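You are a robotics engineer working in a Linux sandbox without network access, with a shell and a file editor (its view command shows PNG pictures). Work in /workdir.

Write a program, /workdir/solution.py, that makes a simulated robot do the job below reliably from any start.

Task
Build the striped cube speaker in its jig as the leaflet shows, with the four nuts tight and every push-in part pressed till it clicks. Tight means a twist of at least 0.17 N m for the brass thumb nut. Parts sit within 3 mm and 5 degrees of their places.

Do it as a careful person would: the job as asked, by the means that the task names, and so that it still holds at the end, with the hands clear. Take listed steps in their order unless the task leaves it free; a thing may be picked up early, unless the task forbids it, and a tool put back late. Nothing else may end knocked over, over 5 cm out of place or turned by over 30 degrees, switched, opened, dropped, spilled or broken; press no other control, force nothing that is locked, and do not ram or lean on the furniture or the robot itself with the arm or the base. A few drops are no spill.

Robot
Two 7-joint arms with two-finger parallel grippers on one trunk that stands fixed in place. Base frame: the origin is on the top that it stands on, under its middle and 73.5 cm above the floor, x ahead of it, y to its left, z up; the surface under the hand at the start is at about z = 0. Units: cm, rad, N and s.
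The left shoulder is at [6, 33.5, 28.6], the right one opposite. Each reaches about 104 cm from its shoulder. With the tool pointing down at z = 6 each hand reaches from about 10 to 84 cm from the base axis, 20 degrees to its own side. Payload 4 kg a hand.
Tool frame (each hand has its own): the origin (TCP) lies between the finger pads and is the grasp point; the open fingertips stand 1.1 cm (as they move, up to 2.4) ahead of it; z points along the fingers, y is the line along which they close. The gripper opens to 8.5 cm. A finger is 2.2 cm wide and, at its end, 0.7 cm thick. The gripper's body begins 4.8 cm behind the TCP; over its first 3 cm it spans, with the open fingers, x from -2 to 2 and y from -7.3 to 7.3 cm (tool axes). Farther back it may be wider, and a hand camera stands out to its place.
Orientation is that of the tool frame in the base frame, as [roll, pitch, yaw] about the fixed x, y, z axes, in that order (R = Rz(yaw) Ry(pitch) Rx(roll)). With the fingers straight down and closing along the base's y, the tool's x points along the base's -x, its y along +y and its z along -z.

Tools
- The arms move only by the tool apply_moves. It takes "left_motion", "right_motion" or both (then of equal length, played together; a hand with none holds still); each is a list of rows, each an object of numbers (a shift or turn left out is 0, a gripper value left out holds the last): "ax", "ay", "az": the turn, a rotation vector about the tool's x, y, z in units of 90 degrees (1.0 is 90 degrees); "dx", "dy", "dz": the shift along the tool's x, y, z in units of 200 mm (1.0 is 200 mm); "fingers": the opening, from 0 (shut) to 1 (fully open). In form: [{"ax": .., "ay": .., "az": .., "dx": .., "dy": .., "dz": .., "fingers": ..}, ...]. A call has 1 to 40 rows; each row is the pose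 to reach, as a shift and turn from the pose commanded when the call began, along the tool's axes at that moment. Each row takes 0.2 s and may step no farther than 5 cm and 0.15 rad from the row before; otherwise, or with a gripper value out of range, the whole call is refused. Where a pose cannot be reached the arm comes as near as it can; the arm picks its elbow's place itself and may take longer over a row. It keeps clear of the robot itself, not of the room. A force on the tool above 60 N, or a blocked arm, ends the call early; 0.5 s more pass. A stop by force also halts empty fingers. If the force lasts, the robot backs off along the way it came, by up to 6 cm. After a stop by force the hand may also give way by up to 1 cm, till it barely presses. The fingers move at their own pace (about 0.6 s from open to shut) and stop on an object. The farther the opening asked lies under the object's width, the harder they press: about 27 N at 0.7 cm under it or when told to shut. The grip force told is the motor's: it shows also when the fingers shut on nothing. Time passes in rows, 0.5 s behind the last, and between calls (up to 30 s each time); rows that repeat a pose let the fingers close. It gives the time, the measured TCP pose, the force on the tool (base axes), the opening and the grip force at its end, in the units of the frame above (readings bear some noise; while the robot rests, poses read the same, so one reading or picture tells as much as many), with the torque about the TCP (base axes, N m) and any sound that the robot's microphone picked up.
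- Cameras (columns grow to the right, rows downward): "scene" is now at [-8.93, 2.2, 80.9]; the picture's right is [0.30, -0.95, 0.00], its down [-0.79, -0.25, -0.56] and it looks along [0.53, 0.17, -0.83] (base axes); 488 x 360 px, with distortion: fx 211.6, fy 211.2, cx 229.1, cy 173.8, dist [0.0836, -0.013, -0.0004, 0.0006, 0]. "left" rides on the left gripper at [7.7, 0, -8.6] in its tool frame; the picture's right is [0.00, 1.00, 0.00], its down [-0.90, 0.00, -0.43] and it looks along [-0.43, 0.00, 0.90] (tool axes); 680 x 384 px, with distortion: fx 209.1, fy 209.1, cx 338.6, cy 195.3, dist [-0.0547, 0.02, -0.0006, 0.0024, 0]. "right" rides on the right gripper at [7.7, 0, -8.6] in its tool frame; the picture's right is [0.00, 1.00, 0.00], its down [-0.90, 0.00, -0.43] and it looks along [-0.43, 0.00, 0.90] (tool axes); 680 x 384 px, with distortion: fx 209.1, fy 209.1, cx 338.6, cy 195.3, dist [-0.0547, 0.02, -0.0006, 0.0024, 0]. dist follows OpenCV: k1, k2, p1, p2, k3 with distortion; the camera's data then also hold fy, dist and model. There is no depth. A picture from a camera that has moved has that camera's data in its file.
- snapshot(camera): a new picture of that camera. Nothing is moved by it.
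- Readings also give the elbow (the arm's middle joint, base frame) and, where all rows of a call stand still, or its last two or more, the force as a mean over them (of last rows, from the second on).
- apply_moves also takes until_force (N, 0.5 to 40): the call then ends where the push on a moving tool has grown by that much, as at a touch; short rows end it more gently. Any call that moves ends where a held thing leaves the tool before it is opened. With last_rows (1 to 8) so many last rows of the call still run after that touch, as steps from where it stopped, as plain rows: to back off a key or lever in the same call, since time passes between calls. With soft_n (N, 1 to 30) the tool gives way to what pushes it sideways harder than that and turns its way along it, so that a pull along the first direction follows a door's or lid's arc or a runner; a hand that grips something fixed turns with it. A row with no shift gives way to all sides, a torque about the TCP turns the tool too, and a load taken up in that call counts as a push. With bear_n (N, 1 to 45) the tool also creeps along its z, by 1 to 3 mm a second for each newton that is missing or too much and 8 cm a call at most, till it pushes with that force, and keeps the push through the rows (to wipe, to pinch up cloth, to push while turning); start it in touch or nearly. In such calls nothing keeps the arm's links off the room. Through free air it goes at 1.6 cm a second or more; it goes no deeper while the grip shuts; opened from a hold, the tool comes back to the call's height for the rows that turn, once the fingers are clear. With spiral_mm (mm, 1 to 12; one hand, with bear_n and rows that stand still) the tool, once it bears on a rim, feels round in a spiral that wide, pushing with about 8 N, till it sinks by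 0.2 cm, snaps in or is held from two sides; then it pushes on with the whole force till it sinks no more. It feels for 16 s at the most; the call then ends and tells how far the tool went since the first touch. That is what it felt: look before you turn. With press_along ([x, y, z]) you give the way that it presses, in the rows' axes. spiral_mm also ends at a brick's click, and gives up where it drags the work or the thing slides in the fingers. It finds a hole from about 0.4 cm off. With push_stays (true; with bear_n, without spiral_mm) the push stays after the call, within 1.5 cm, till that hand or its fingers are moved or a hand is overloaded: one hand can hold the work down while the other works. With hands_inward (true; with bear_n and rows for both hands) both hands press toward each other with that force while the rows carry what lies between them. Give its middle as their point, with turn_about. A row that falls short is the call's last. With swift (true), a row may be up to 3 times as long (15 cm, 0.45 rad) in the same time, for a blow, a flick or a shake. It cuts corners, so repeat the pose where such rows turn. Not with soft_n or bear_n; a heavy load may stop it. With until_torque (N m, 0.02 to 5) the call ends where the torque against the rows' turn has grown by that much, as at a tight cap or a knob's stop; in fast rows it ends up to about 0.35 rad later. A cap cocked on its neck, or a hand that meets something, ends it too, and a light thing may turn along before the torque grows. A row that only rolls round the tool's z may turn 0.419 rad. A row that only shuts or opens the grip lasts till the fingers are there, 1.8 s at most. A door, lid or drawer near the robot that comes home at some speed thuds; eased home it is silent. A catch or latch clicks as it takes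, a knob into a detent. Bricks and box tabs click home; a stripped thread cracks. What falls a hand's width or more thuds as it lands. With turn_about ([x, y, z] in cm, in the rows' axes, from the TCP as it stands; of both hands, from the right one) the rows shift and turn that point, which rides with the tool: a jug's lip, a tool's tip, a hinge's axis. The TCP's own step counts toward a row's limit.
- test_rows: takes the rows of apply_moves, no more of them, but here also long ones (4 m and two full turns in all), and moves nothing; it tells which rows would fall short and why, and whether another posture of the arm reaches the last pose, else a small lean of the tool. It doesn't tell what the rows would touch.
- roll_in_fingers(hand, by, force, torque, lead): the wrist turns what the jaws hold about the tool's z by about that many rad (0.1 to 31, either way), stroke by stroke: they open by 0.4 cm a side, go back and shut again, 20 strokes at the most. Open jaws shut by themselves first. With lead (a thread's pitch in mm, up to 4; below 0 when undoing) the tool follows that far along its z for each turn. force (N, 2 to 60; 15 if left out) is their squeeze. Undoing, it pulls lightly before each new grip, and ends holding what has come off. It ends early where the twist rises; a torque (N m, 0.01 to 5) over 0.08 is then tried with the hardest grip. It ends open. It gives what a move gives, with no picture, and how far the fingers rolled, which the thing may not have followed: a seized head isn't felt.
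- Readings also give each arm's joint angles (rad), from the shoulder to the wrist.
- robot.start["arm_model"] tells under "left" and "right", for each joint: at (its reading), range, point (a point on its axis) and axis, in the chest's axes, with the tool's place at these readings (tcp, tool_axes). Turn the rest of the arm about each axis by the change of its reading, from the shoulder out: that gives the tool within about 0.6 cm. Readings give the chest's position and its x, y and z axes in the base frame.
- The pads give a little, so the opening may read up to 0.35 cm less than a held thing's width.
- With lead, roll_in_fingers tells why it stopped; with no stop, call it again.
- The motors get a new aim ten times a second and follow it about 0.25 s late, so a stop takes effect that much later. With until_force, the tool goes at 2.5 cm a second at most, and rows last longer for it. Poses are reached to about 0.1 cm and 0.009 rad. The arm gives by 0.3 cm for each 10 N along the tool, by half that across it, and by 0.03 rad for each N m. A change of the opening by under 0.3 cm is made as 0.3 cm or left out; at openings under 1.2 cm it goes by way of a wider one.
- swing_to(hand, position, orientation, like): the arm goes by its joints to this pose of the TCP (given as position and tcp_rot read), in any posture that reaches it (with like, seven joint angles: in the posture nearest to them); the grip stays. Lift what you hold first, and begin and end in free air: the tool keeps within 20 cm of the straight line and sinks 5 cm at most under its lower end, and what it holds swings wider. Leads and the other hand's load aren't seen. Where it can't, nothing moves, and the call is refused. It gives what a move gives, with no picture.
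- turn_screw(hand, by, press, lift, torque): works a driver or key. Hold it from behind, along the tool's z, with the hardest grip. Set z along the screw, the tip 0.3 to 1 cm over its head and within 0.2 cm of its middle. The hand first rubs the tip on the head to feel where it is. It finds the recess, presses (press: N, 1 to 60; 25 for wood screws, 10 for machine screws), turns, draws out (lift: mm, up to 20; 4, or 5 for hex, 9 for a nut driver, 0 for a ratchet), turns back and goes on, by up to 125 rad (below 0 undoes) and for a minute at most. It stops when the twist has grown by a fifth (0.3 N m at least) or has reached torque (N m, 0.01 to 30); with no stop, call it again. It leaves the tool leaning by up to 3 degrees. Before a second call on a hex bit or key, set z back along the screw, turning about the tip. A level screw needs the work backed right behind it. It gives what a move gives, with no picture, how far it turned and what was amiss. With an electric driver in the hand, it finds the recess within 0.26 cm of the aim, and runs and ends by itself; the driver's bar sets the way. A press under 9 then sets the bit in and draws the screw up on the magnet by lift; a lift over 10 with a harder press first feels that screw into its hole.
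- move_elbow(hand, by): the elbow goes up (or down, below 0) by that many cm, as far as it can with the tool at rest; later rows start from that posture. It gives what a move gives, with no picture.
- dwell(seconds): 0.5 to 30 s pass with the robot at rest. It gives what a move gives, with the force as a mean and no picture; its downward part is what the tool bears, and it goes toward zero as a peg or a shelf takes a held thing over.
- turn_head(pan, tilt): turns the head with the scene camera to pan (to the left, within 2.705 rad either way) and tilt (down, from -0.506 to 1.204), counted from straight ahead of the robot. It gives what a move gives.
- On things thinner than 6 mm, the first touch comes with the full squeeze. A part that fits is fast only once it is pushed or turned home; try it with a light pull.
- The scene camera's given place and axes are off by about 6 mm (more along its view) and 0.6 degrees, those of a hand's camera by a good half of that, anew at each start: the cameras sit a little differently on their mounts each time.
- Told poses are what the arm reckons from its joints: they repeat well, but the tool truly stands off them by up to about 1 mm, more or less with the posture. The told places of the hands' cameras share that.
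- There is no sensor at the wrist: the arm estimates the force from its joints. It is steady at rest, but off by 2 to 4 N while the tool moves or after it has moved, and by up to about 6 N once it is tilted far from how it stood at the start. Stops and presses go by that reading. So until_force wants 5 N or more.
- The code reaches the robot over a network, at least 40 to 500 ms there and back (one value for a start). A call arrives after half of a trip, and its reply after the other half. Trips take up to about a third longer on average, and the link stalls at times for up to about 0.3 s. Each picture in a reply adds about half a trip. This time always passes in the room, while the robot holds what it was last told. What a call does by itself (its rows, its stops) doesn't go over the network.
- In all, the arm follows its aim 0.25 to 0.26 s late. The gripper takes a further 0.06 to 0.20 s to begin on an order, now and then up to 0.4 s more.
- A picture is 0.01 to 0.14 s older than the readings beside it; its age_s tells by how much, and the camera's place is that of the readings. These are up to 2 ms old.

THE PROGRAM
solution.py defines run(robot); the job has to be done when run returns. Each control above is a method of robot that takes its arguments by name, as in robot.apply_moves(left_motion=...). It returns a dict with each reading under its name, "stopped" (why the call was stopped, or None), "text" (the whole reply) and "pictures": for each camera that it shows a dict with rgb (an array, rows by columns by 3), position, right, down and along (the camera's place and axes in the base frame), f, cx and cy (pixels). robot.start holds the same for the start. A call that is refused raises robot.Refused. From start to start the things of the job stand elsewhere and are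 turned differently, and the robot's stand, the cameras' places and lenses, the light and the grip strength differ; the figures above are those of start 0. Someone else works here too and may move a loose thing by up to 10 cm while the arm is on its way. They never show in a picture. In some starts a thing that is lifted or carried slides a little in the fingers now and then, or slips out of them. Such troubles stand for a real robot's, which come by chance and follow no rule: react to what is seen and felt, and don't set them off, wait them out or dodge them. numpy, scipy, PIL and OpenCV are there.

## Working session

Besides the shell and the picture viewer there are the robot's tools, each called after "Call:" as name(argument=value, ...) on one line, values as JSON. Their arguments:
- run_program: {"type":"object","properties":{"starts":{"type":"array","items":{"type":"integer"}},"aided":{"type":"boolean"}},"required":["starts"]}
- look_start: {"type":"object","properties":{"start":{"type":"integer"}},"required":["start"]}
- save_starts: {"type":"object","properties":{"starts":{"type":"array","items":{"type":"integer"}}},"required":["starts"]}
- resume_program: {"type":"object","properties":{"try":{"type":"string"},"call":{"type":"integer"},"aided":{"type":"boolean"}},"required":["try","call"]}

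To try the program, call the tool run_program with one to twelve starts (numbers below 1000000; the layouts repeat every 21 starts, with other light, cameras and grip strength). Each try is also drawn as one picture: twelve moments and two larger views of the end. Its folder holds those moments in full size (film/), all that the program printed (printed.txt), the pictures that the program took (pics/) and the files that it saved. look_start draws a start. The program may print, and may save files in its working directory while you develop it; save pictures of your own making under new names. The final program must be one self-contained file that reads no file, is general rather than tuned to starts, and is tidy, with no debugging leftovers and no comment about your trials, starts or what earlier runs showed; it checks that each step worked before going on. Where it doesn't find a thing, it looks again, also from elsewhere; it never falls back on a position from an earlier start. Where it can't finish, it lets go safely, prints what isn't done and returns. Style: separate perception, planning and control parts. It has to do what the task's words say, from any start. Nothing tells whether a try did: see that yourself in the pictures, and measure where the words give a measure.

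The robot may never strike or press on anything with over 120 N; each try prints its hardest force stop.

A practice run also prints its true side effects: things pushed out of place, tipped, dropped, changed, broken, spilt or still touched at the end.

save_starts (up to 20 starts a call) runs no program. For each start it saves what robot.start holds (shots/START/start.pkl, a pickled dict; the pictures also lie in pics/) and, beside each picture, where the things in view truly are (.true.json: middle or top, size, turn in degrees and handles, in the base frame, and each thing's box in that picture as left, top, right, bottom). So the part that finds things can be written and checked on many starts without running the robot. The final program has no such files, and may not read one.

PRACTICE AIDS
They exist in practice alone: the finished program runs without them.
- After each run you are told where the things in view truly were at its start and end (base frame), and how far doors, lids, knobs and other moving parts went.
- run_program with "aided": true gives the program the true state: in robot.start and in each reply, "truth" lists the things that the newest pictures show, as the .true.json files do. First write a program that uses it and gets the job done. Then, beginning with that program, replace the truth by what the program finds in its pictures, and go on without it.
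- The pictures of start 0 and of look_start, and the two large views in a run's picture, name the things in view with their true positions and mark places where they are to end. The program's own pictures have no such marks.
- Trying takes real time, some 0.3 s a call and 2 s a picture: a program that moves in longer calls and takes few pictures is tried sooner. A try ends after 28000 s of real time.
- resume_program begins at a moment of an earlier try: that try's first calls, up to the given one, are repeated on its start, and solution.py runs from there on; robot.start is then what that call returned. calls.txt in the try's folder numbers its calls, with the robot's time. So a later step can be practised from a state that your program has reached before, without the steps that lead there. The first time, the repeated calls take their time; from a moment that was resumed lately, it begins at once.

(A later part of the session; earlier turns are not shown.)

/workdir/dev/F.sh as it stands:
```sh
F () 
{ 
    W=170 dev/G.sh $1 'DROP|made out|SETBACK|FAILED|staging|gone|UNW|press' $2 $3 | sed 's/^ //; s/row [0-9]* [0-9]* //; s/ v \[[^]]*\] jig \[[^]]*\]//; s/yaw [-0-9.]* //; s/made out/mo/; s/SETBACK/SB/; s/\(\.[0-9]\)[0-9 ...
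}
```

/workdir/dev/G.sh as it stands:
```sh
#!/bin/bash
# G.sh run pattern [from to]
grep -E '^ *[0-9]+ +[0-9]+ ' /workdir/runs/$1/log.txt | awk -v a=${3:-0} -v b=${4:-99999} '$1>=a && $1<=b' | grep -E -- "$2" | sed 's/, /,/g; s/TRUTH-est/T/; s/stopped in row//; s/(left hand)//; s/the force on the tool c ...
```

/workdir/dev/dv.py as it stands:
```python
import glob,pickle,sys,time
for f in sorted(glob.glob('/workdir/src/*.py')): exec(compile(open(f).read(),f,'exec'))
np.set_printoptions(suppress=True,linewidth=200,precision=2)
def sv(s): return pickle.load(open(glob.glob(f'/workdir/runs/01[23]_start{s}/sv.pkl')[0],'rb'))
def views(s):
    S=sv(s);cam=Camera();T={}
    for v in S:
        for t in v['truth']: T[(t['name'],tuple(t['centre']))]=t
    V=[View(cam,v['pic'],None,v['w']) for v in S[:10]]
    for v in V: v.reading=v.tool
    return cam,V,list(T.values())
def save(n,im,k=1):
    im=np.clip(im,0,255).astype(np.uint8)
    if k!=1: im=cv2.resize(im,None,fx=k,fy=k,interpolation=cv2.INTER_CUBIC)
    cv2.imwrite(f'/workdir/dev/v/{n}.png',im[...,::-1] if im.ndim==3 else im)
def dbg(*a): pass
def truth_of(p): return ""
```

```bash
cd /workdir; source dev/F.sh; F 026_start74 0 470 | tail -22; cat dev/t6.py | head -40; W=220 dev/G.sh 026_start74 'survey' | cut -c1-900
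```

```text
60 DROP battery at [59.6,11.9,10.2] v 18
76 mo battery [60.1,11.0,2.6] tilt 0 fill 0.8 ev 200.2 agree 0.7 T [0.0,0.1,0.0] tilt 0
98 staging felt damper [23.5,23.7,0.0] 0 -> [32.0,18.5,0.0] 0 2.7
134 DROP port tube at [57.0,9.3,10.0] v 15
205 mo port tube [46.9,1.7,1.0] tilt 90 fill 0.5 ev 109.0 agree 0.8 T [-0.0,0.0,-0.1] tilt 90
205 staging port tube [44.5,1.8,1.0] 90 -> [54.0,36.4,1.0] 90 0.7
230 mo port tube [54.1,33.9,0.9] tilt 90 fill 0.9 ev 195.1 agree 0.8 T [0.0,0.1,-0.0] tilt 90
230 staging port tube [54.1,31.5,0.9] 90 -> [67.0,34.0,0.0] 0 0.4
258 mo port tube [67.0,34.0,2.4] tilt 0 fill 0.8 ev 196.7 agree 0.9 T [-0.0,0.0,-0.0] tilt 179
285 DROP birch ring at [56.9,12.0,13.7] v 0
300 mo birch ring [58.0,12.0,13.8] tilt 0 fill 0.6 ev 663.4 agree 0.9 T [-0.0,0.1,0.0] tilt 0
333 DROP walnut ring at [68.8,20.8,15.2] v 19
348 mo walnut ring [69.5,24.2,1.3] tilt 4 fill 0.5 ev 371.9 agree 0.9 T [-0.0,0.1,-0.0] tilt 4
348 staging walnut ring [69.5,24.1,0.3] 4 -> [71.0,26.0,0.0] 0 0.7
374 mo walnut ring [71.1,25.9,0.9] tilt 0 fill 0.6 ev 481.6 agree 0.9 T [-0.0,0.0,0.0] tilt 0
398 staging birch ring [92.5,26.7,-0.0] 0 -> [82.0,26.0,0.0] 0 2.4
419 DROP birch ring at [66.6,15.5,15.4] v 19
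434 mo birch ring [69.1,16.8,1.3] tilt 4 fill 0.4 ev 612.5 agree 0.9 T [-0.0,0.1,-0.0] tilt 4
434 staging birch ring [69.0,16.8,0.3] 4 -> [70.0,25.0,0.0] 0 0.7
459 mo birch ring [70.1,25.0,1.3] tilt 2 fill 0.7 ev 756.8 agree 0.9 T [-0.0,0.1,-0.0] tilt 3
459 staging birch ring [70.1,25.0,0.3] 2 -> [70.0,25.0,0.0] 0 0.7
"""crops round a world point: t6.py run:x,y,z:call,call ... -> dev/v/a.png"""
import sys,cv2,numpy as np,rp
def crop(run,rec,n,p,cm=5.0,size=240):
    r=[x for x in rec if x[0]==n][0][3];c=r['pictures']['left'];im=cv2.imread(r['file'])
    R=np.array([c['right'],c['down'],c['along']]);l=R@(np.array(p)-c['position'])
    K=np.array([[c['f'],0,c['cx']],[0,c['fy'],c['cy']],[0,0,1.]])
    uv=cv2.projectPoints(l[None],np.zeros(3),np.zeros(3),K,np.array(c['dist']))[0].ravel()
    h=cm*c['f']/l[2];k=size/(2*h)
    return cv2.warpAffine(im,np.array([[k,0,size/2-k*uv[0]],[0,k,size/2-k*uv[1]]]),(size,size),flags=cv2.INTER_CUBIC)
if __name__=='__main__':
    o=[];R={}
    for a in sys.argv[1:]:
        run,p,ns,*cm=a.split(':');rec=R.setdefault(run,rp.record(run)[1])
        o+=[crop(run,rec,int(n),[float(x) for x in p.split(',')],*map(float,cm)) for n in ns.split(',')]
    while len(o)%5: o.append(o[0]*0)
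    cv2.imwrite('/workdir/dev/v/a.png',np.vstack([np.hstack(o[i:i+5]) for i in range(0,len(o),5)]))
 29 69 survey [] [0.01,0.02,-0.05] [('base',[57.0,11.9]),('amplifier',[32.7,18.2]),('knob',[17.2,31.5]),('knob',[27.7,31.9]),('tweeter',[16.7,22.5]),('button',[39.8,23.7]),('thumb nut',[42.9,35.0]),('thumb nut',[28.3,27.
```

```bash
cd /workdir; python dev/t6.py 026_start74:70,25,1:573,575,577,579,581:9 2>&1 | tail -3
```

```text
(no output)
```

View /workdir/dev/v/a.png

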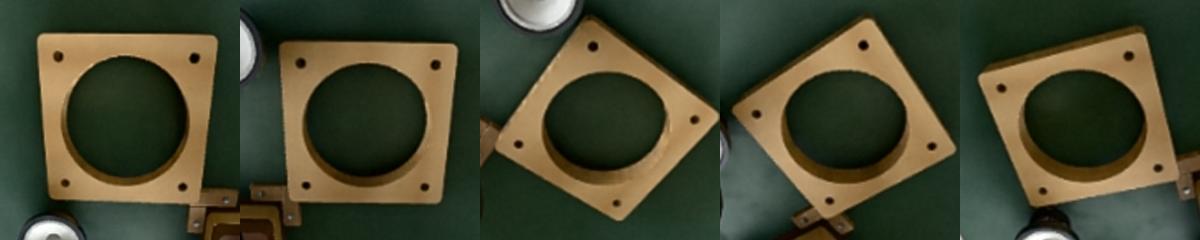

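```bash
cd /workdir; cat src/20_parts.py
```

```text
# ======================================================================================
# The parts of the kit.  A part's frame lies in the middle of its underside, z up.
# ======================================================================================

HALF_PLATE = 6.0
ROD_SPOTS = [(-4.6, 4.6), (4.6, 4.6), (-4.6, -4.6), (4.6, -4.6)]
ROD_TOP = 12.9
PIN_SPOTS = [(-4.6, 0), (4.6, 0), (0, 4.6)]


def circle(radius, z, at=(0, 0), underside=False):
    """Edge points as rows of position, direction and the normal of the face that shows them."""
    count = int(12 + 16 * radius ** 0.7)
    angles = np.arange(count) * 2 * PI / count
    out = np.stack([np.cos(angles), np.sin(angles), 0 * angles], 1)
    return np.hstack([(*at, z) + radius * out, np.cross(UP, out), out if underside else UP + 0 * out])


def rectangle(half_x, half_y, z, at=(0, 0), rounding=0.15, underside=False):
    rows = []
    for out, depth, length in (((1, 0, 0), half_x, half_y), ((-1, 0, 0), half_x, half_y),
                               ((0, 1, 0), half_y, half_x), ((0, -1, 0), half_y, half_x)):
        along = np.cross(UP, out)
        for step in np.linspace(rounding - length, length - rounding, int(3 + 3.5 * length)):
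            point = np.array([*at, z]) + depth * np.array(out) + step * along
            rows.append([*point, *along, *(out if underside else UP)])
    return np.array(rows)


def cylinder(radius, top, bottom=0.0):
    return np.vstack([circle(radius, top), circle(radius, bottom, underside=True)])


def facing_down(edges, z):
    return edges * (1, 1, 0, 1, 1, 1, 1, 1, -1) + z * np.eye(9)[2]


def rims_below(*rims):
    """Circles on the underside, each given by its radius and height."""
    return [facing_down(circle(radius, 0), z) for radius, z in rims]


def side_edges(half_x, half_y, height):
    """The edges round the four sides of a box."""
    sides = []
    for turn, (depth, width) in zip(np.arange(4) * PI / 2, [(half_x, half_y), (half_y, half_x)] * 2):
        frame = flat_pose(0, 0, height / 2, turn) @ pose_of(turn=(0, PI / 2, 0))
        points, along, out = np.split(rectangle(height / 2 - 0.07, width - 0.07, depth - 0.07, rounding=0.3), 3, 1)
        sides.append(np.hstack([apply(frame, points), along @ frame[:3, :3].T, out @ frame[:3, :3].T]))
    return sides


def drum(radius, bottom, top):
    return cylinder(radius, top, bottom)[:, :3]


def block(half_x, half_y, bottom, top):
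    return corners((-half_x, half_x), (-half_y, half_y), (bottom, top))


def contour(solids, eye):
    """Edge points along which the convex bodies together stand out against their background."""
    axes = np.linalg.svd(solids[0].mean(0, keepdims=True) - eye)[2]

    def seen_flat(points):
        local = (points - eye) @ axes.T
        return (local[:, 1:] / local[:, :1]).astype(np.float32)

    loops = [solid[cv2.convexHull(seen_flat(solid), returnPoints=False)[:, 0]] for solid in solids]
    rows = []
    for loop in loops:
        sides = np.roll(loop, -1, 0) - loop
        ends = np.cumsum(norm(sides, 1))
        marks = np.arange(0.1, ends[-1], 0.25)
        index = np.searchsorted(ends, marks)
        along = sides[index] / norm(sides[index], 1)[:, None]
        points = (loop + sides)[index] - (ends[index] - marks)[:, None] * along
        free = np.ones(len(points), bool)
        for other in (seen_flat(other) for other in loops if other is not loop):
            free &= [cv2.pointPolygonTest(other, point.tolist(), False) < 0 for point in seen_flat(points)]
        rows.append(np.hstack([points, along, (eye - points) / norm(eye - points, 1)[:, None]])[free])
    return np.vstack(rows)


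def band(inner, outer):
    return lambda x, y: (np.hypot(x, y) >= inner) & (np.hypot(x, y) <= outer)


def patch(half_x, half_y, hole=0.0):
    return lambda x, y: (abs(x) <= half_x) & (abs(y) <= half_y) & (np.hypot(x, y) >= hole)


def border(half_x, half_y, width=0.5):
    return lambda x, y: patch(half_x + width, half_y + width)(x, y) & ~patch(half_x, half_y)(x, y)


@dataclass(eq=False)
class Kind:
    """half: half its length and width.  period: the turn that leaves it the same, 0 if round.
    looks: (region, tone, present) of its top face.  It is gripped across `width`, with the
    fingertips `tip_height` above its underside.  A plate has a `hole` and is held by its wall.
    `tender` is the width of a middle that is not to be pressed on.  At least the share `clarity`
    of its edges must show for it to be recognised.  solids: the corners of the convex bodies that
    it is made of, the widest first.  A `reversible` part is the same either way up; others have `marks`,
    further edges that tell their faces apart.  tones: its colours from all sides."""
    name: str
    height: float
    half: tuple
    period: float
    edges: np.ndarray
    looks: list
    width: float = 0.0
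    tip_height: float = 0.0
    hole: float = 0.0
    bumps: tuple = ()
    tender: float = 0.0
    clarity: float = 0.48
    solids: tuple = ()
    reversible: bool = False
    marks: tuple = ()
    tones: tuple = ()

    def __post_init__(self):
        self.solids = self.solids or [block(*self.half, 0, self.height) if self.period else drum(self.radius, 0, self.height)]
        self.tones = self.tones or [self.looks[0][1]]
        self.middle = self.height / 2 * UP

    @property
    def radius(self):
        return float(np.hypot(*self.half)) if self.period else self.half[0]

    @cached_property
    def outline(self):
        """Points round its underside."""
        return (rectangle(*self.half, 0, rounding=0) if self.period else circle(self.radius, 0))[:, :3]

    @cached_property
    def top(self):
        """Points all over its top, dense enough that no finger fits between them."""
        grid = corners(*[np.arange(-self.radius, self.radius, 0.6)] * 2, [0])
        grid = grid[(outline_distance(self, grid) < 0) & (norm(grid, 1) >= self.hole)]
        rims = [self.outline] + [circle(self.hole, 0)[:, :3]] * bool(self.hole)
        return np.vstack([np.vstack([grid, *rims]) + self.height * UP, *(bump[:, :3] for bump in self.bumps)])

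    @cached_property
    def face_edges(self):
        """The edges that show on its top and on its underside."""
        above = self.edges[self.edges[:, 8] == 1]
        return np.vstack([above, *self.marks] + [facing_down(above, 0)] * self.reversible)

    @cached_property
    def bulk(self):
        """Points all through it."""
        grid = corners(*[np.linspace(0.15 - half, half - 0.15, int(2 + 3.4 * half)) for half in (*self.half, self.height / 2)])
        grid = np.c_[grid + self.middle, np.ones(len(grid))]
        inside = [(grid @ ConvexHull(solid).equations.T).max(1) < -0.05 for solid in self.solids]
        return grid[np.any(inside, 0) & (norm(grid[:, :2], 1) >= self.hole + 0.1 * bool(self.hole)), :3]

    @cached_property
    def halo(self):
        """Points all round it, a little way off."""
        grid = corners(*[np.arange(-half - 1.2, half + 1.3, 0.3) for half in (*self.half, self.height / 2)]) + self.middle
        return grid[abs(KDTree(self.bulk).query(grid)[0] - 1.0) < 0.2]


def outline_distance(kind, local):
    """Level distance from points in a part's frame to its outline, negative inside."""
    if not kind.period:
        return norm(local[..., :2], -1) - kind.radius
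    beyond = abs(local[..., :2]) - kind.half
    return norm(np.maximum(beyond, 0), -1) + np.minimum(beyond.max(-1), 0)


def plate_edges(height):
    return np.vstack([rectangle(HALF_PLATE, HALF_PLATE, height, rounding=0.7),
                      rectangle(HALF_PLATE, HALF_PLATE, 0, rounding=0.7, underside=True)[::2]])


def plate(name, wood, height, hole, tip_height, period=PI / 2, marks=(), bumps=()):
    edges = [plate_edges(height), circle(hole, height), *marks, *bumps]
    edges += [circle(0.34, height, spot)[::2] for spot in ROD_SPOTS]
    looks = [(patch(5.8, 5.8, hole + 0.2), wood, True), (band(hole + 0.2, hole + 1.2), wood, True),
             (band(0, hole - 0.6), wood, False), (border(6.2, 6.2), wood, False)]
    return Kind(name, height, (HALF_PLATE, HALF_PLATE), period, np.vstack(edges), looks,
                HALF_PLATE - hole, tip_height, hole, bumps, reversible=not bumps)


def disc(name, radius, height, edges, looks, tip_height, **others):
    looks = looks + [(band(radius + 0.2, radius + 0.6), "table", True)]
    return Kind(name, height, (radius, radius), 0.0, np.vstack(edges), looks, 2 * radius, tip_height, **others)


JIG_BLOCKS = [rectangle(2.1, 2.1, 0.9, at, rounding=0) for at in corners((-5.5, 5.5), (-5.5, 5.5), [0])[:, :2]]
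DOWEL = circle(0.4, 3.15, (0, 2.3))
BASE = Kind("base", 1.6, (HALF_PLATE, HALF_PLATE), 2 * PI,
            np.vstack([rectangle(HALF_PLATE, HALF_PLATE, 1.6, rounding=0.7), rectangle(0.93, 2.53, 1.6, (2.6, 0)),
                       rectangle(1.03, 2.23, 1.6, (-2.6, 0)), circle(1.03, 1.6, (0, -2.6)), DOWEL]),
            [(patch(5.8, 5.8), "walnut", True), (border(6.2, 6.2), "walnut", False),
             (lambda x, y: border(6.2, 6.2, 1.2)(x, y) & (np.minimum(abs(x), abs(y)) > 4), "birch", True)],
            bumps=[circle(0.3, ROD_TOP, spot) for spot in ROD_SPOTS] + [DOWEL] + JIG_BLOCKS)
BIRCH_RING = plate("birch ring", "birch", 1.9, 4.68, 0.6)
WALNUT_RING = plate("walnut ring", "walnut", 1.9, 4.68, 0.6)
BOARD = plate("driver board", "birch", 1.6, 2.36, 0.4)
FRONT = plate("front plate", "walnut", 1.2, 2.44, 0.3, 2 * PI,
              [circle(0.97, 1.2, (0, -4.5))], [circle(0.3, 2.0, spot) for spot in PIN_SPOTS])
BATTERY = Kind("battery", 2.2, (0.9, 2.5), PI,
               np.vstack([rectangle(0.82, 2.42, 2.13, rounding=0.3), rectangle(0.85, 2.45, 0.1, rounding=0.3, underside=True)]),
               [(patch(0.8, 2.4), "blue", True), (border(1.1, 2.7), "blue", False)], 1.8, 1.0,
               solids=[block(0.87, 2.47, 0.03, 2.17)],
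               marks=[rectangle(0.17, 1.5, 2.2), facing_down(rectangle(0.82, 2.42, 0, rounding=0.3), 0.07), *side_edges(0.9, 2.5, 2.2)])
AMPLIFIER = Kind("amplifier", 2.2, (1.0, 2.2), PI,
                 np.vstack([rectangle(1.0, 1.5, 2.2), rectangle(1.0, 2.2, 0.65, underside=True),
                            rectangle(1.0, 2.2, 0, underside=True)]),
                 [(patch(0.9, 1.4), "grey", True), (patch(0.9, 1.4), "pale", True),
                  (border(1.2, 1.7), "pale", False), (border(1.3, 2.5), "table", True)], 2.0, 1.0,
                 solids=[block(1.0, 2.2, 0, 0.65), block(1.0, 1.5, 0.65, 2.2)],
                 tones=("grey", "pale", "dark", "green", "pale green"),
                 marks=[facing_down(rectangle(1.0, 2.2, 0), 0), *side_edges(1.07, 2.27, 0.65)])
PORT = disc("port tube", 1.0, 4.8, [cylinder(1.0, 4.8), circle(0.78, 4.8)], [(band(0.5, 1.0), "orange", True)], 3.0,
            reversible=True)
FELT = disc("felt damper", 1.37, 4.0, [cylinder(1.37, 4.0), circle(0.47, 4.0)],
            [(band(0.6, 1.25), "pale", True), (band(0, 0.3), "pale", False)], 2.2, reversible=True, tones=("grey", "pale"))
DRIVER = disc("cone driver", 2.8, 3.6, [cylinder(2.8, 3.6, 2.8), circle(2.31, 3.52)],
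              [(band(0, 2.1), "pale", True), (band(2.45, 2.75), "pale", False)], 2.9, tender=4.8,
              solids=[drum(2.8, 2.8, 3.6), drum(1.9, 0, 1.3), np.vstack([drum(1.3, 1.3, 2.8), drum(2.6, 2.7, 2.8)])],
              tones=("grey", "pale", "dark"), marks=rims_below((1.9, 0)))
GRILLE = disc("grille", 2.9, 1.2, [circle(2.8, 1.12), circle(2.44, 1.22), circle(2.92, 0.42, underside=True)],
              [(band(0, 2.6), "grey", True)], 0.5, tender=4.4,
              solids=[np.vstack([drum(2.9, 0.4, 1.0), drum(2.44, 1.0, 1.28)]), drum(2.4, 0, 0.4)], tones=("grey", "dark"),
              marks=rims_below((2.4, 0), (2.9, 0.42)))
NUT = disc("thumb nut", 1.2, 1.4, [cylinder(1.14, 1.38, 0.35), circle(0.3, 1.36)], [(band(0.5, 1.1), "brass", True)], 0.35,
           solids=[drum(1.18, 0.35, 1.4), drum(0.68, 0, 0.35)], marks=[circle(0.68, 1.38), *rims_below((0.3, 0), (0.68, 0), (1.14, 0.37))])
KNOB = disc("knob", 1.0, 1.6, [circle(0.93, 1.6)],
            [(band(0, 0.85), "grey", True), (band(0, 0.85), "pale", True)], 0.5, clarity=0.78,
            tones=("grey", "pale"), marks=rims_below((0.3, 0), (1.0, 0)))
BUTTON = disc("button", 0.8, 1.3, [circle(0.74, 1.29), circle(0.8, 0.04, underside=True)], [(band(0, 0.65), "red", True)], 0.4,
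              marks=rims_below((0.3, 0), (0.78, 0)))
TWEETER = disc("tweeter", 0.95, 1.4, [circle(0.76, 1.36), circle(0.93, 0.02, underside=True)],
               [(band(0, 0.6), "orange", True)], 0.6, tender=1.5, tones=("orange", "grey", "dark"))

KIT = {BASE: 1, BIRCH_RING: 2, WALNUT_RING: 2, BOARD: 1, FRONT: 1, DRIVER: 1, BATTERY: 1, PORT: 1, FELT: 1,
       GRILLE: 1, NUT: 4, BUTTON: 1, TWEETER: 1, KNOB: 2, AMPLIFIER: 1}
PLATES = [kind for kind in KIT if kind.half[0] == HALF_PLATE]


@dataclass(eq=False)
class Part:
    """A part that stands level on its underside, or is held nearly so."""
    kind: Kind
    pose: np.ndarray
    score: float = 0.0

    def at(self, pose):
        return type(self)(self.kind, pose)

    def turned(self, turn):
        """The part turned about its middle, by a rotation vector in its own frame."""
        return self.at(self.pose @ pose_of(self.kind.middle, turn) @ pose_of(-self.kind.middle))

    def spun_towards(self, pose):
        """Of the part's poses that look the same, the one that is turned least from this pose."""
        spins = np.arange(0, 2 * PI, self.kind.period or PI / 12)
        return min((self.turned(spin * UP) for spin in spins), key=lambda part: norm(turn_of(inverse(pose) @ part.pose)))

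    @property
    def centre(self):
        return apply(self.pose, self.kind.middle)

    @property
    def hull(self):
        return apply(self.pose, np.vstack(self.kind.solids))

    @property
    def top(self):
        """The points that the hand has to keep clear of."""
        return apply(self.pose, self.kind.top)

    def edges(self, eye):
        """The edges that may show from this point of its frame."""
        return self.kind.edges


class Fallen(Part):
    """A part that may lie in any way."""

    @property
    def top(self):
        return apply(self.pose, np.vstack([self.kind.top, self.kind.outline, self.kind.bulk]))

    def edges(self, eye):
        return np.vstack([contour(self.kind.solids, eye), self.kind.face_edges])
```

```bash
cd /workdir; cat src/52_grasp.py src/56_looking.py
```

```text
# ======================================================================================
# Planning: how to take hold of a part so that it can also be put where it belongs.
# ======================================================================================

PICK_SLACK, RELEASE_SLACK = 1.0, 0.5  # by how much the fingers stand wider than the part
LEANS = (0, 0.1, 0.2, 0.3, 0.45, 0.6, 0.75, 0.9, 1.0)
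LEAST_GAP, GOOD_GAP = 0.1, 0.7
SHALLOW = 0.55  # the slim ends of the fingers are this long


@dataclass
class Transfer:
    """grasp: the tool's pose in the part's frame.  goal: the part's pose when it is let go."""
    grasp: np.ndarray
    goal: np.ndarray
    merit: float


def grasps(kind, lean, tip_height, lengthwise=False):
    """Tool poses in the part's frame, leaned about the line along which the fingers close."""
    tip_z = max(tip_height, 0.25 + FINGER_HALF_WIDTH * np.sin(lean))
    ahead = (kind.height - tip_z + FINGER_HALF_WIDTH * np.sin(lean)) * np.tan(lean) / 2
    if kind.hole:
        turns, sides = np.arange(4) * PI / 2, np.array([1, -1]) * (kind.hole + HALF_PLATE) / 2
    elif kind.period:
        turns, sides = (0, PI) if lengthwise else (-PI / 2, PI / 2), [0]
    else:
        turns, sides = np.arange(24) * PI / 12, [0]
    tips = [flat_pose(0, 0, 0, turn) @ tool_pose((sign * ahead, side, tip_z), 0, (sign * lean, 0))
            for turn in turns for side in sides for sign in ((1, -1) if lean else (1,))]
    return [tip @ pose_of((0, 0, -tip_reach(grip_width(kind, tip)))) for tip in tips]


def grip_width(kind, grasp):
    """How wide the part is between the fingers."""
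    sizes = [kind.width, kind.width if kind.hole else 2 * kind.half[1], kind.height]
    return sizes[abs(grasp[:3, 1]).argmax()]


def pose_merit(tool, opening, obstacles, farthest=EASY_REACH):
    """Higher for more room round the hand and an easier posture; None where it can't go."""
    if not (reachable(tool, farthest) and fits_room(tool, opening)):
        return None
    gap = clearance(tool, opening, obstacles)
    return min(gap, GOOD_GAP) + 0.03 * min(gap, 3) - 0.03 * abs(polar(tool)[3] + 2.6) if gap > LEAST_GAP else None


def possible_picks(part, lean, obstacles):
    """Pairs of merit and grasp.  Shallow and lengthwise grips, for parts that are hemmed in, count for less."""
    kind = part.kind
    choices = [(0, grasps(kind, lean, kind.tip_height))]
    if not kind.hole and not lean:
        choices.append((1, grasps(kind, 0, kind.height - SHALLOW)))
    if kind.period == PI and lean < 0.35:
        choices.append((0.3, grasps(kind, lean, 0, lengthwise=True)))
    merits = [(pose_merit(part.pose @ grasp, grip_width(kind, grasp) + PICK_SLACK, obstacles), cost, grasp)
              for cost, choice in choices for grasp in choice]
    return [(merit - cost, grasp) for merit, cost, grasp in merits if merit is not None]


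def plan_transfer(part, seat, obstacles):
    """The best way to bring the part from where it lies to its seat in one grip, or None."""
    kind, options = part.kind, []
    known = {}

    def place_merit(tool, width):
        key = (tool.round(3) + 0.0).tobytes()
        if key not in known:
            known[key] = pose_merit(tool, width + RELEASE_SLACK, obstacles, FARTHEST)
        return known[key]

    for lean in LEANS[:3] if kind.hole else LEANS[:1]:
        for merit, grasp in possible_picks(part, lean, obstacles):
            for turn in [0.0] if kind.period else np.arange(-12, 12) * PI / 12:
                for drop in (0.0, 0.4, 0.8, 1.2) if kind.hole else (0.0,):
                    goal = seat @ flat_pose(0, 0, drop, turn)
                    placing = place_merit(goal @ grasp, grip_width(kind, grasp))
                    if placing is not None:
                        swing = abs(polar(goal @ grasp)[3] - polar(part.pose @ grasp)[3])
                        cost = 3 * lean + 0.2 * drop + 0.01 * swing
                        options.append(Transfer(grasp, goal, merit + placing - cost))
    return max(options, key=lambda option: option.merit, default=None)


def plan_press(part, obstacles):
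    """The tool's pose with the fingertips on top of the part, or None if there is no room."""
    kind = part.kind
    tip_height = kind.height + tip_reach(kind.tender) - tip_reach(kind.width)
    tools = [part.pose @ grasp for grasp in grasps(kind, 0, tip_height)]
    merits = [(pose_merit(tool, kind.tender, obstacles, FARTHEST), tool) for tool in tools]
    return max((pair for pair in merits if pair[0] is not None), key=lambda pair: pair[0], default=(0, None))[1]


def free_spots(part, obstacles, shelves=()):
    """Poses for this part on the open table, the nearest first; then those on top of the shelves."""
    spots = corners(np.arange(20, 90, 2.0), np.arange(8, 35.1 - max(part.kind.half), 1.5), [0])
    spots = spots[norm(spots[:, :2] - SHOULDER[:2], 1) > NEAREST + 3]
    yaws = [0.0, PI / 2, -PI / 2] if part.kind.hole else [0.0 if part.kind.period else yaw_of(part.pose)]
    margin = 1.0 if part.kind.hole else 2.8
    for yaw in yaws:
        for spot in spots[np.argsort(norm(spots - part.pose[:3, 3], 1))]:
            pose = flat_pose(*spot, yaw)
            if outline_distance(part.kind, apply(inverse(pose), obstacles)).min() > margin:
                yield pose
    for shelf in shelves:
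        yield flat_pose(*shelf.pose[:2, 3], shelf.kind.height, 0.0)


def plan_staging(part, seat, obstacles, shelves):
    """A way to move the part, with a leaning hand if need be, to where it can be gripped for its seat;
    without a seat, just to an open place."""
    kind, options, roomy = part.kind, [], 0
    picks = [(merit - lean, grasp) for lean in LEANS for merit, grasp in possible_picks(part, lean, obstacles)]
    picks = sorted(picks, key=lambda pair: -pair[0])[:6]
    for pose in free_spots(part, obstacles, shelves) if picks else ():
        placings = [(merit, pose_merit(pose @ grasp, grip_width(kind, grasp) + PICK_SLACK, obstacles), grasp)
                    for merit, grasp in picks]
        placings = [placing for placing in placings if placing[1] is not None]
        if not placings:
            continue
        merit, placing, grasp = max(placings, key=lambda placing: placing[0] + placing[1])
        onward = Transfer(grasp, pose, 0) if seat is None else plan_transfer(Part(kind, pose), seat, obstacles)
        if onward:
            cost = 0.01 * gap_between(pose, part.pose) + pose[2, 3]
            options.append(Transfer(grasp, pose, merit + placing + onward.merit - cost))
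            roomy += placing > 0.5
        if roomy > (25 if kind.hole else 2):
            break
    return max(options, key=lambda option: option.merit, default=None)
# ======================================================================================
# Planning: where to look from.
# ======================================================================================

def viewpoint(x, y, z, yaw, lean=(0, 0)):
    return within_reach(tool_pose((x, y, z), yaw, lean))


SURVEY = [(30, 24, 22, -PI / 2), (50, 24, 22, -PI / 2), (68, 22, 22, -PI / 2), (80, 20, 22, -PI, (0.5, 0)),
          (62, 18, 20, -PI), (52, 16, 19, -0.8), (45, 26, 19, -1.5 * PI), (42, 16, 19, -PI), (30, 12, 22, -PI / 2),
          (26, 20, 22, -PI), (24, 33, 18, -1.45 * PI)]
SURVEY_SHIFTS = [(0, 0, 0), (4, 3, -2), (-3, 1, -3)]


def survey_viewpoints(number):
    """Tool poses from which the camera takes in the whole bench; other ones for each survey in turn."""
    shift = SURVEY_SHIFTS[number % len(SURVEY_SHIFTS)]
    return [viewpoint(*np.add(place[:3], shift), *place[3:]) for place in SURVEY]


def viewpoints_round(pose, aside=0.0):
    """Tool poses from which the camera looks down on this place and its surroundings."""
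    x, y, z = pose[:3, 3]
    y, height = np.clip(y, 9, 37) + aside, max(18.5, z + 9)
    return [viewpoint(max(x - 3 - aside, 20), y, height, -PI), viewpoint(max(x - aside, 22), y + 1, height, -PI / 2)]


def viewpoints_close(part, obstacles):
    """Tool poses from which the camera looks at the part from all sides, as near as there is room."""
    obstacles = np.vstack([obstacles, part.top])
    azimuth = np.arctan2(*(part.centre - SHOULDER)[1::-1])
    for yaw in np.linspace(min(azimuth, 0) - 0.8, -4.7, 4):
        tool = viewpoint(*(part.centre + (-6.5 * np.cos(yaw), -6.5 * np.sin(yaw), 8 + part.kind.radius)), yaw)
        for _ in range(30):
            if not fits_room(tool, FULL_OPENING):
                tool = viewpoint(*(tool[:3, 3] + (tool[1, 3] > 15, tool[1, 3] <= 15, 0)), yaw)
            elif clearance(shifted(tool, -1.5 * UP), FULL_OPENING, obstacles) < 1:
                tool = viewpoint(*(tool[:3, 3] + UP), yaw)
            else:
                yield from [tool] * bool(reachable(tool))
                break
```

```bash
cd /workdir; W=200 dev/G.sh 026_start71 'made out|staging|SETBACK' 475 900 | cut -c1-190 | head -40; grep -n "snapshot" runs/026_start71/calls.txt | awk -F'[: ]+' '$2>515 && $2<540' | head
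```

```text
 475 867 SETBACK it slipped out of the fingers 
 490 893 made out cone driver [56.86,11.98,12.61] tilt 180 fill 0.658 ev 69.373 agree 0.598 T [0.04,0.02,-2.81] yaw 165.0 tilt 0
 490 893 staging cone driver [56.86,11.98,14.41] 180 -> [62.88,29.53,3.44] 101 0.642
 515 949 made out cone driver [59.92,25.24,1.8] tilt 180 fill 0.294 ev -3.466 agree 0.391 T [0.48,0.06,0.5] yaw 180.0 tilt 73
 525 976 made out cone driver [62.03,28.05,3.18] tilt 101 fill 0.159 ev -40.516 agree 0.372 T [-1.63,-2.75,-0.88] yaw 180.0 tilt 73
 535 1004 made out cone driver [60.31,25.18,2.48] tilt 67 fill 0.245 ev 38.200 agree 0.467 T [0.09,0.12,-0.18] yaw 180.0 tilt 73
 571 1093 made out cone driver [62.01,28.08,3.08] tilt 101 fill 0.080 ev -39.450 agree 0.274 T [-1.61,-2.78,-0.78] yaw 180.0 tilt 73
 580 1117 made out cone driver [48.86,3.14,10.83] tilt 90 fill 0.285 ev -17.396 agree 0.365 T [11.54,22.16,-8.53] yaw 180.0 tilt 73
 589 1141 made out cone driver [50.5,3.52,1.8] tilt 180 fill 0.241 ev -7.819 agree 0.407 T [9.9,21.78,0.5] yaw 180.0 tilt 73
 598 1164 made out cone driver [61.99,28.15,2.99] tilt 101 fill 0.155 ev -22.727 agree 0.275 T [-1.59,-2.85,-0.69] yaw 180.0 tilt 73
 598 1164 SETBACK it wasn't found 
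 612 1197 made out cone driver [62.04,28.01,3.19] tilt 101 fill 0.152 ev -44.881 agree 0.361 T [-1.64,-2.71,-0.89] yaw 180.0 tilt 73
 621 1221 made out cone driver [61.92,28.05,3.08] tilt 101 fill 0.132 ev -30.498 agree 0.371 T [-1.52,-2.75,-0.78] yaw 180.0 tilt 73
 632 1250 made out cone driver [60.07,25.26,2.86] tilt 63 fill 0.276 ev 1.056 agree 0.399 T [0.33,0.04,-0.56] yaw 180.0 tilt 73
 669 1338 made out cone driver [63.24,3.03,9.26] tilt 104 fill 0.068 ev -31.781 agree 0.286 T [-2.84,22.27,-6.96] yaw 180.0 tilt 73
 679 1363 made out cone driver [51.17,3.78,2.79] tilt 90 fill 0.255 ev -19.129 agree 0.416 T [9.23,21.52,-0.49] yaw 180.0 tilt 73
 688 1387 made out cone driver [48.63,3.19,10.2] tilt 93 fill 0.297 ev -18.483 agree 0.381 T [11.77,22.11,-7.9] yaw 180.0 tilt 73
 688 1387 SETBACK it wasn't found 
 704 1424 made out cone driver [62.03,28.03,3.13] tilt 101 fill 0.143 ev -42.145 agree 0.378 T [-1.63,-2.73,-0.83] yaw 180.0 tilt 73
 716 1453 made out cone driver [59.92,25.28,1.8] tilt 180 fill 0.303 ev -5.613 agree 0.405 T [0.48,0.02,0.5] yaw 180.0 tilt 73
 728 1483 made out cone driver [57.64,34.06,7.18] tilt 136 fill 0.282 ev -37.483 agree 0.264 T [2.76,-8.76,-4.88] yaw 180.0 tilt 73
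 767 1576 made out cone driver [62.02,27.95,3.08] tilt 101 fill 0.168 ev -55.012 agree 0.324 T [-1.62,-2.65,-0.78] yaw 180.0 tilt 73
 778 1602 made out cone driver [48.16,3.7,14.96] tilt 177 fill 0.164 ev -23.991 agree 0.329 T [12.24,21.6,-12.66] yaw 180.0 tilt 73
 787 1626 made out cone driver [47.93,3.24,10.39] tilt 96 fill 0.263 ev -21.745 agree 0.347 T [12.47,22.06,-8.09] yaw 180.0 tilt 73
 798 1654 made out cone driver [61.98,27.99,3.05] tilt 101 fill 0.165 ev -31.811 agree 0.284 T [-1.58,-2.69,-0.75] yaw 180.0 tilt 73
 798 1654 SETBACK it wasn't found 
 812 1688 made out cone driver [62.0,28.04,3.2] tilt 101 fill 0.153 ev -39.441 agree 0.363 T [-1.6,-2.74,-0.9] yaw 180.0 tilt 73
 821 1712 made out cone driver [28.85,10.27,7.61] tilt 38 fill 0.138 ev -27.703 agree 0.290 T [31.55,15.03,-5.31] yaw 180.0 tilt 73
 832 1740 made out cone driver [60.13,25.63,2.83] tilt 116 fill 0.265 ev -15.967 agree 0.374 T [0.27,-0.33,-0.53] yaw 180.0 tilt 73
 869 1828 made out cone driver [64.1,3.76,9.76] tilt 180 fill 0.074 ev -37.557 agree 0.218 T [-3.7,21.54,-7.46] yaw 180.0 tilt 73
 879 1853 made out cone driver [49.35,2.98,10.06] tilt 171 fill 0.243 ev -29.276 agree 0.320 T [11.05,22.32,-7.76] yaw 180.0 tilt 73
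 889 1878 made out cone driver [50.29,3.84,1.8] tilt 180 fill 0.196 ev -9.939 agree 0.372 T [10.11,21.46,0.5] yaw 180.0 tilt 73
 898 1901 made out cone driver [62.05,28.32,2.92] tilt 101 fill 0.158 ev -11.761 agree 0.343 T [-1.65,-3.02,-0.62] yaw 180.0 tilt 73
 898 1901 SETBACK it wasn't found 
519:519 964.7 s snapshot
521:521 968.6 s snapshot
523:523 972.7 s snapshot
525:525 976.6 s snapshot
529:529 991.6 s snapshot
531:531 995.7 s snapshot
533:533 999.8 s snapshot
535:535 1003.9 s snapshot
538:538 1017.3 s snapshot
```

```bash
cd /workdir; python dev/t6.py 026_start71:60.4,25.3,2.3:509,511,513,515,529,531,533,535,519,521:4.5 2>&1 | tail -3; grep -n "snapshot" runs/026_start71/calls.txt | awk -F'[: ]+' '$2>478 && $2<516' | cut -d' ' -f1 | tr '\n' ' '
```

```text
480:480 482:482 484:484 486:486 488:488 490:490 496:496 505:505 507:507 509:509 511:511 513:513 515:515 
```

View /workdir/dev/v/a.png

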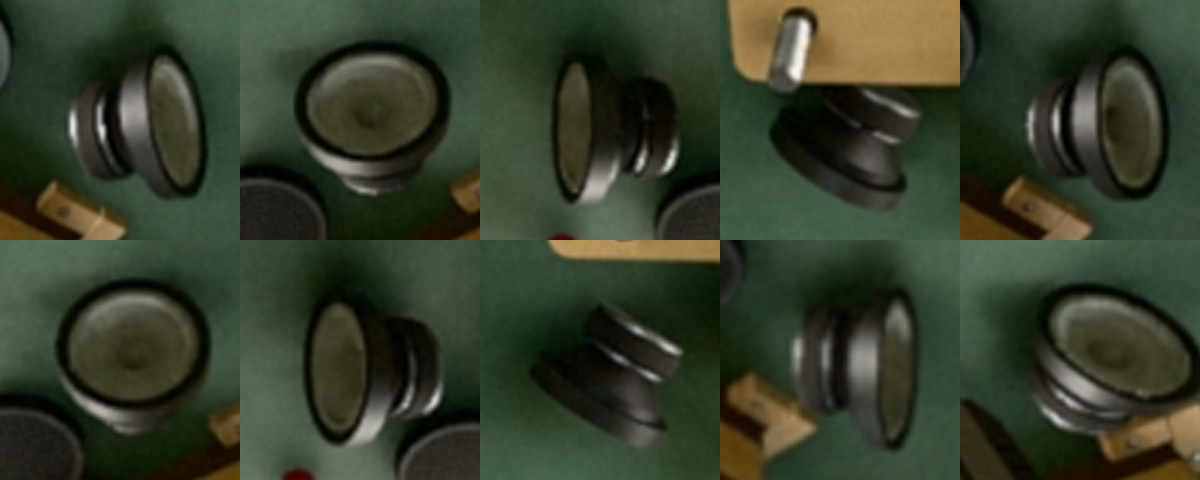

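```bash
cd /workdir/dev; cat f8.py; echo ----; cat f9.py; echo ----; cat g3.py; ls mo_*.pkl | wc -l; ls mo_*.pkl | head -60 | tr '\n' ' '
```

```text
"""f8.py run...: caches every make_out / likely_places call of a run (pictures, known parts, truth)"""
import rp,pickle,sys,types,numpy as np,cv2
for run in sys.argv[1:]:
    out=[];L=open(f'/workdir/runs/{run}/log.txt').read().splitlines();ev=[int(l.split()[0]) for l in L if 'made out' in l or "wasn't found" in l]
    if not ev: continue
    mod=types.ModuleType('sol');sys.modules['sol']=mod;G=mod.__dict__
    exec(compile(open(f'/workdir/runs/{run}/solution.py').read(),'sol','exec'),G);G['print']=lambda *a:None
    V=G['View'];vi=V.__init__
    def init(s,*a): vi(s,*a);s.n=G['_LOG']['n'];s.truth=G['_LOG']['truth']
    V.__init__=init
    def spy(name):
        f=G[name]
        def g(a,views,known,expected,*r):
            k=getattr(a,'kind',a);nm=G['_NM'].get(k.name,k.name)
            out.append(dict(what=name,run=run,n=G['_LOG']['n'],kind=k.name,guess=getattr(a,'pose',None),ns=[v.n for v in views],known=[(p.kind.name,p.pose.copy(),type(p).__name__) for p in known],mount=views[0].camera.mount,it=views[0].camera.in_tool,T=[t for t in views[-1].truth if t['name']==nm],lost=expected))
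            return f(a,views,known,expected,*r)
        G[name]=g
    spy('make_out');spy('likely_places');fk=rp.Fake(run,ev[-1]+1);fk.G=G;fk.start['pictures']={'scene':{'rgb':cv2.imread(f'/workdir/runs/{run}/pics/000_scene.png')[...,::-1]}}
    try: G['_run'](fk)
    except rp.Stop: pass
    except Exception as e: print('EXC',repr(e))
    pickle.dump(out,open(f'mo_{run}.pkl','wb'));print(run,len(out),fk.i,flush=True)
----
"""f9.py kinds [run:n ...]: make_out again on cached cases"""
from f1 import *
C=[c for f in sorted(glob.glob('mo_*.pkl')) for c in pickle.load(open(f,'rb'))];RC={}
def load(c):
    if c['run'] not in RC: RC[c['run']]=rp.record(c['run'])[1]
    return mkviews(c['run'],RC[c['run']],c['ns'],c['mount'],c['it']),[(Fallen if t=='Fallen' else Part)(KN[a],p) for a,p,t in c['known']],KN[c['kind']]
def tag(c): return c['run'][1:].replace('_start','s')+':'+str(c['n'])
if __name__=='__main__':
  o=[];last={}
  import dv;dv.dbg=lambda *a:last.update(a=a)
  for c in C:
    if c['what']!='make_out' or not any(c['kind'].startswith(a) or a==tag(c) for a in sys.argv[1:]): continue
    V,K,k=load(c);b=make_out(Fallen(k,c['guess']),V,K,c['lost']);a=last['a'];T=min(c['T'],key=lambda t:norm(a[2]-t['centre']),default=None)
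    print(tag(c),k.name[:6],'OK ' if b else 'no ',f'tilt {a[4]} fill {a[6]:.2f} ev {a[8]:.0f} agr {a[10]:.2f}',T and ((a[2]-T['centre']).round(1),T['tilt']),flush=True)
    if b: o+=[crop(v,b if len(o)%8<4 or 1 else None,b.centre,k.radius+k.height/4+1) for v in (V*4)[:4]]+[crop(v,None,b.centre,k.radius+k.height/4+1) for v in (V*4)[:4]]
  if o: sheet(o)
----
"""g3.py tags: make_out again; overlays at the best fit even if rejected"""
from f9 import *
import dv
o=[];last={};dv.dbg=lambda *a:last.update(a=a);dv.truth_of=lambda p:p
for c in C:
    if c['what']=='make_out' and tag(c) in sys.argv[1:]:
        V,K,k=load(c);r=make_out(Fallen(k,c['guess']),V,K,c['lost']);a=last['a'];b=a[-1]
        print(tag(c),k.name[:6],'OK ' if r else 'no ',a[2].round(1),f'tilt {a[4]} fill {a[6]:.2f} ev {a[8]:.0f} agr {a[10]:.2f}',len(V),flush=True)
        o+=[crop(v,p,b.centre,k.radius+k.height/4+.6) for p in (b,None) for v in (V*4)[:4]]
sheet(o)
6
mo_021_start1.pkl mo_021_start5.pkl mo_021_start7.pkl mo_022_start44.pkl mo_022_start46.pkl mo_022_start48.pkl 
```

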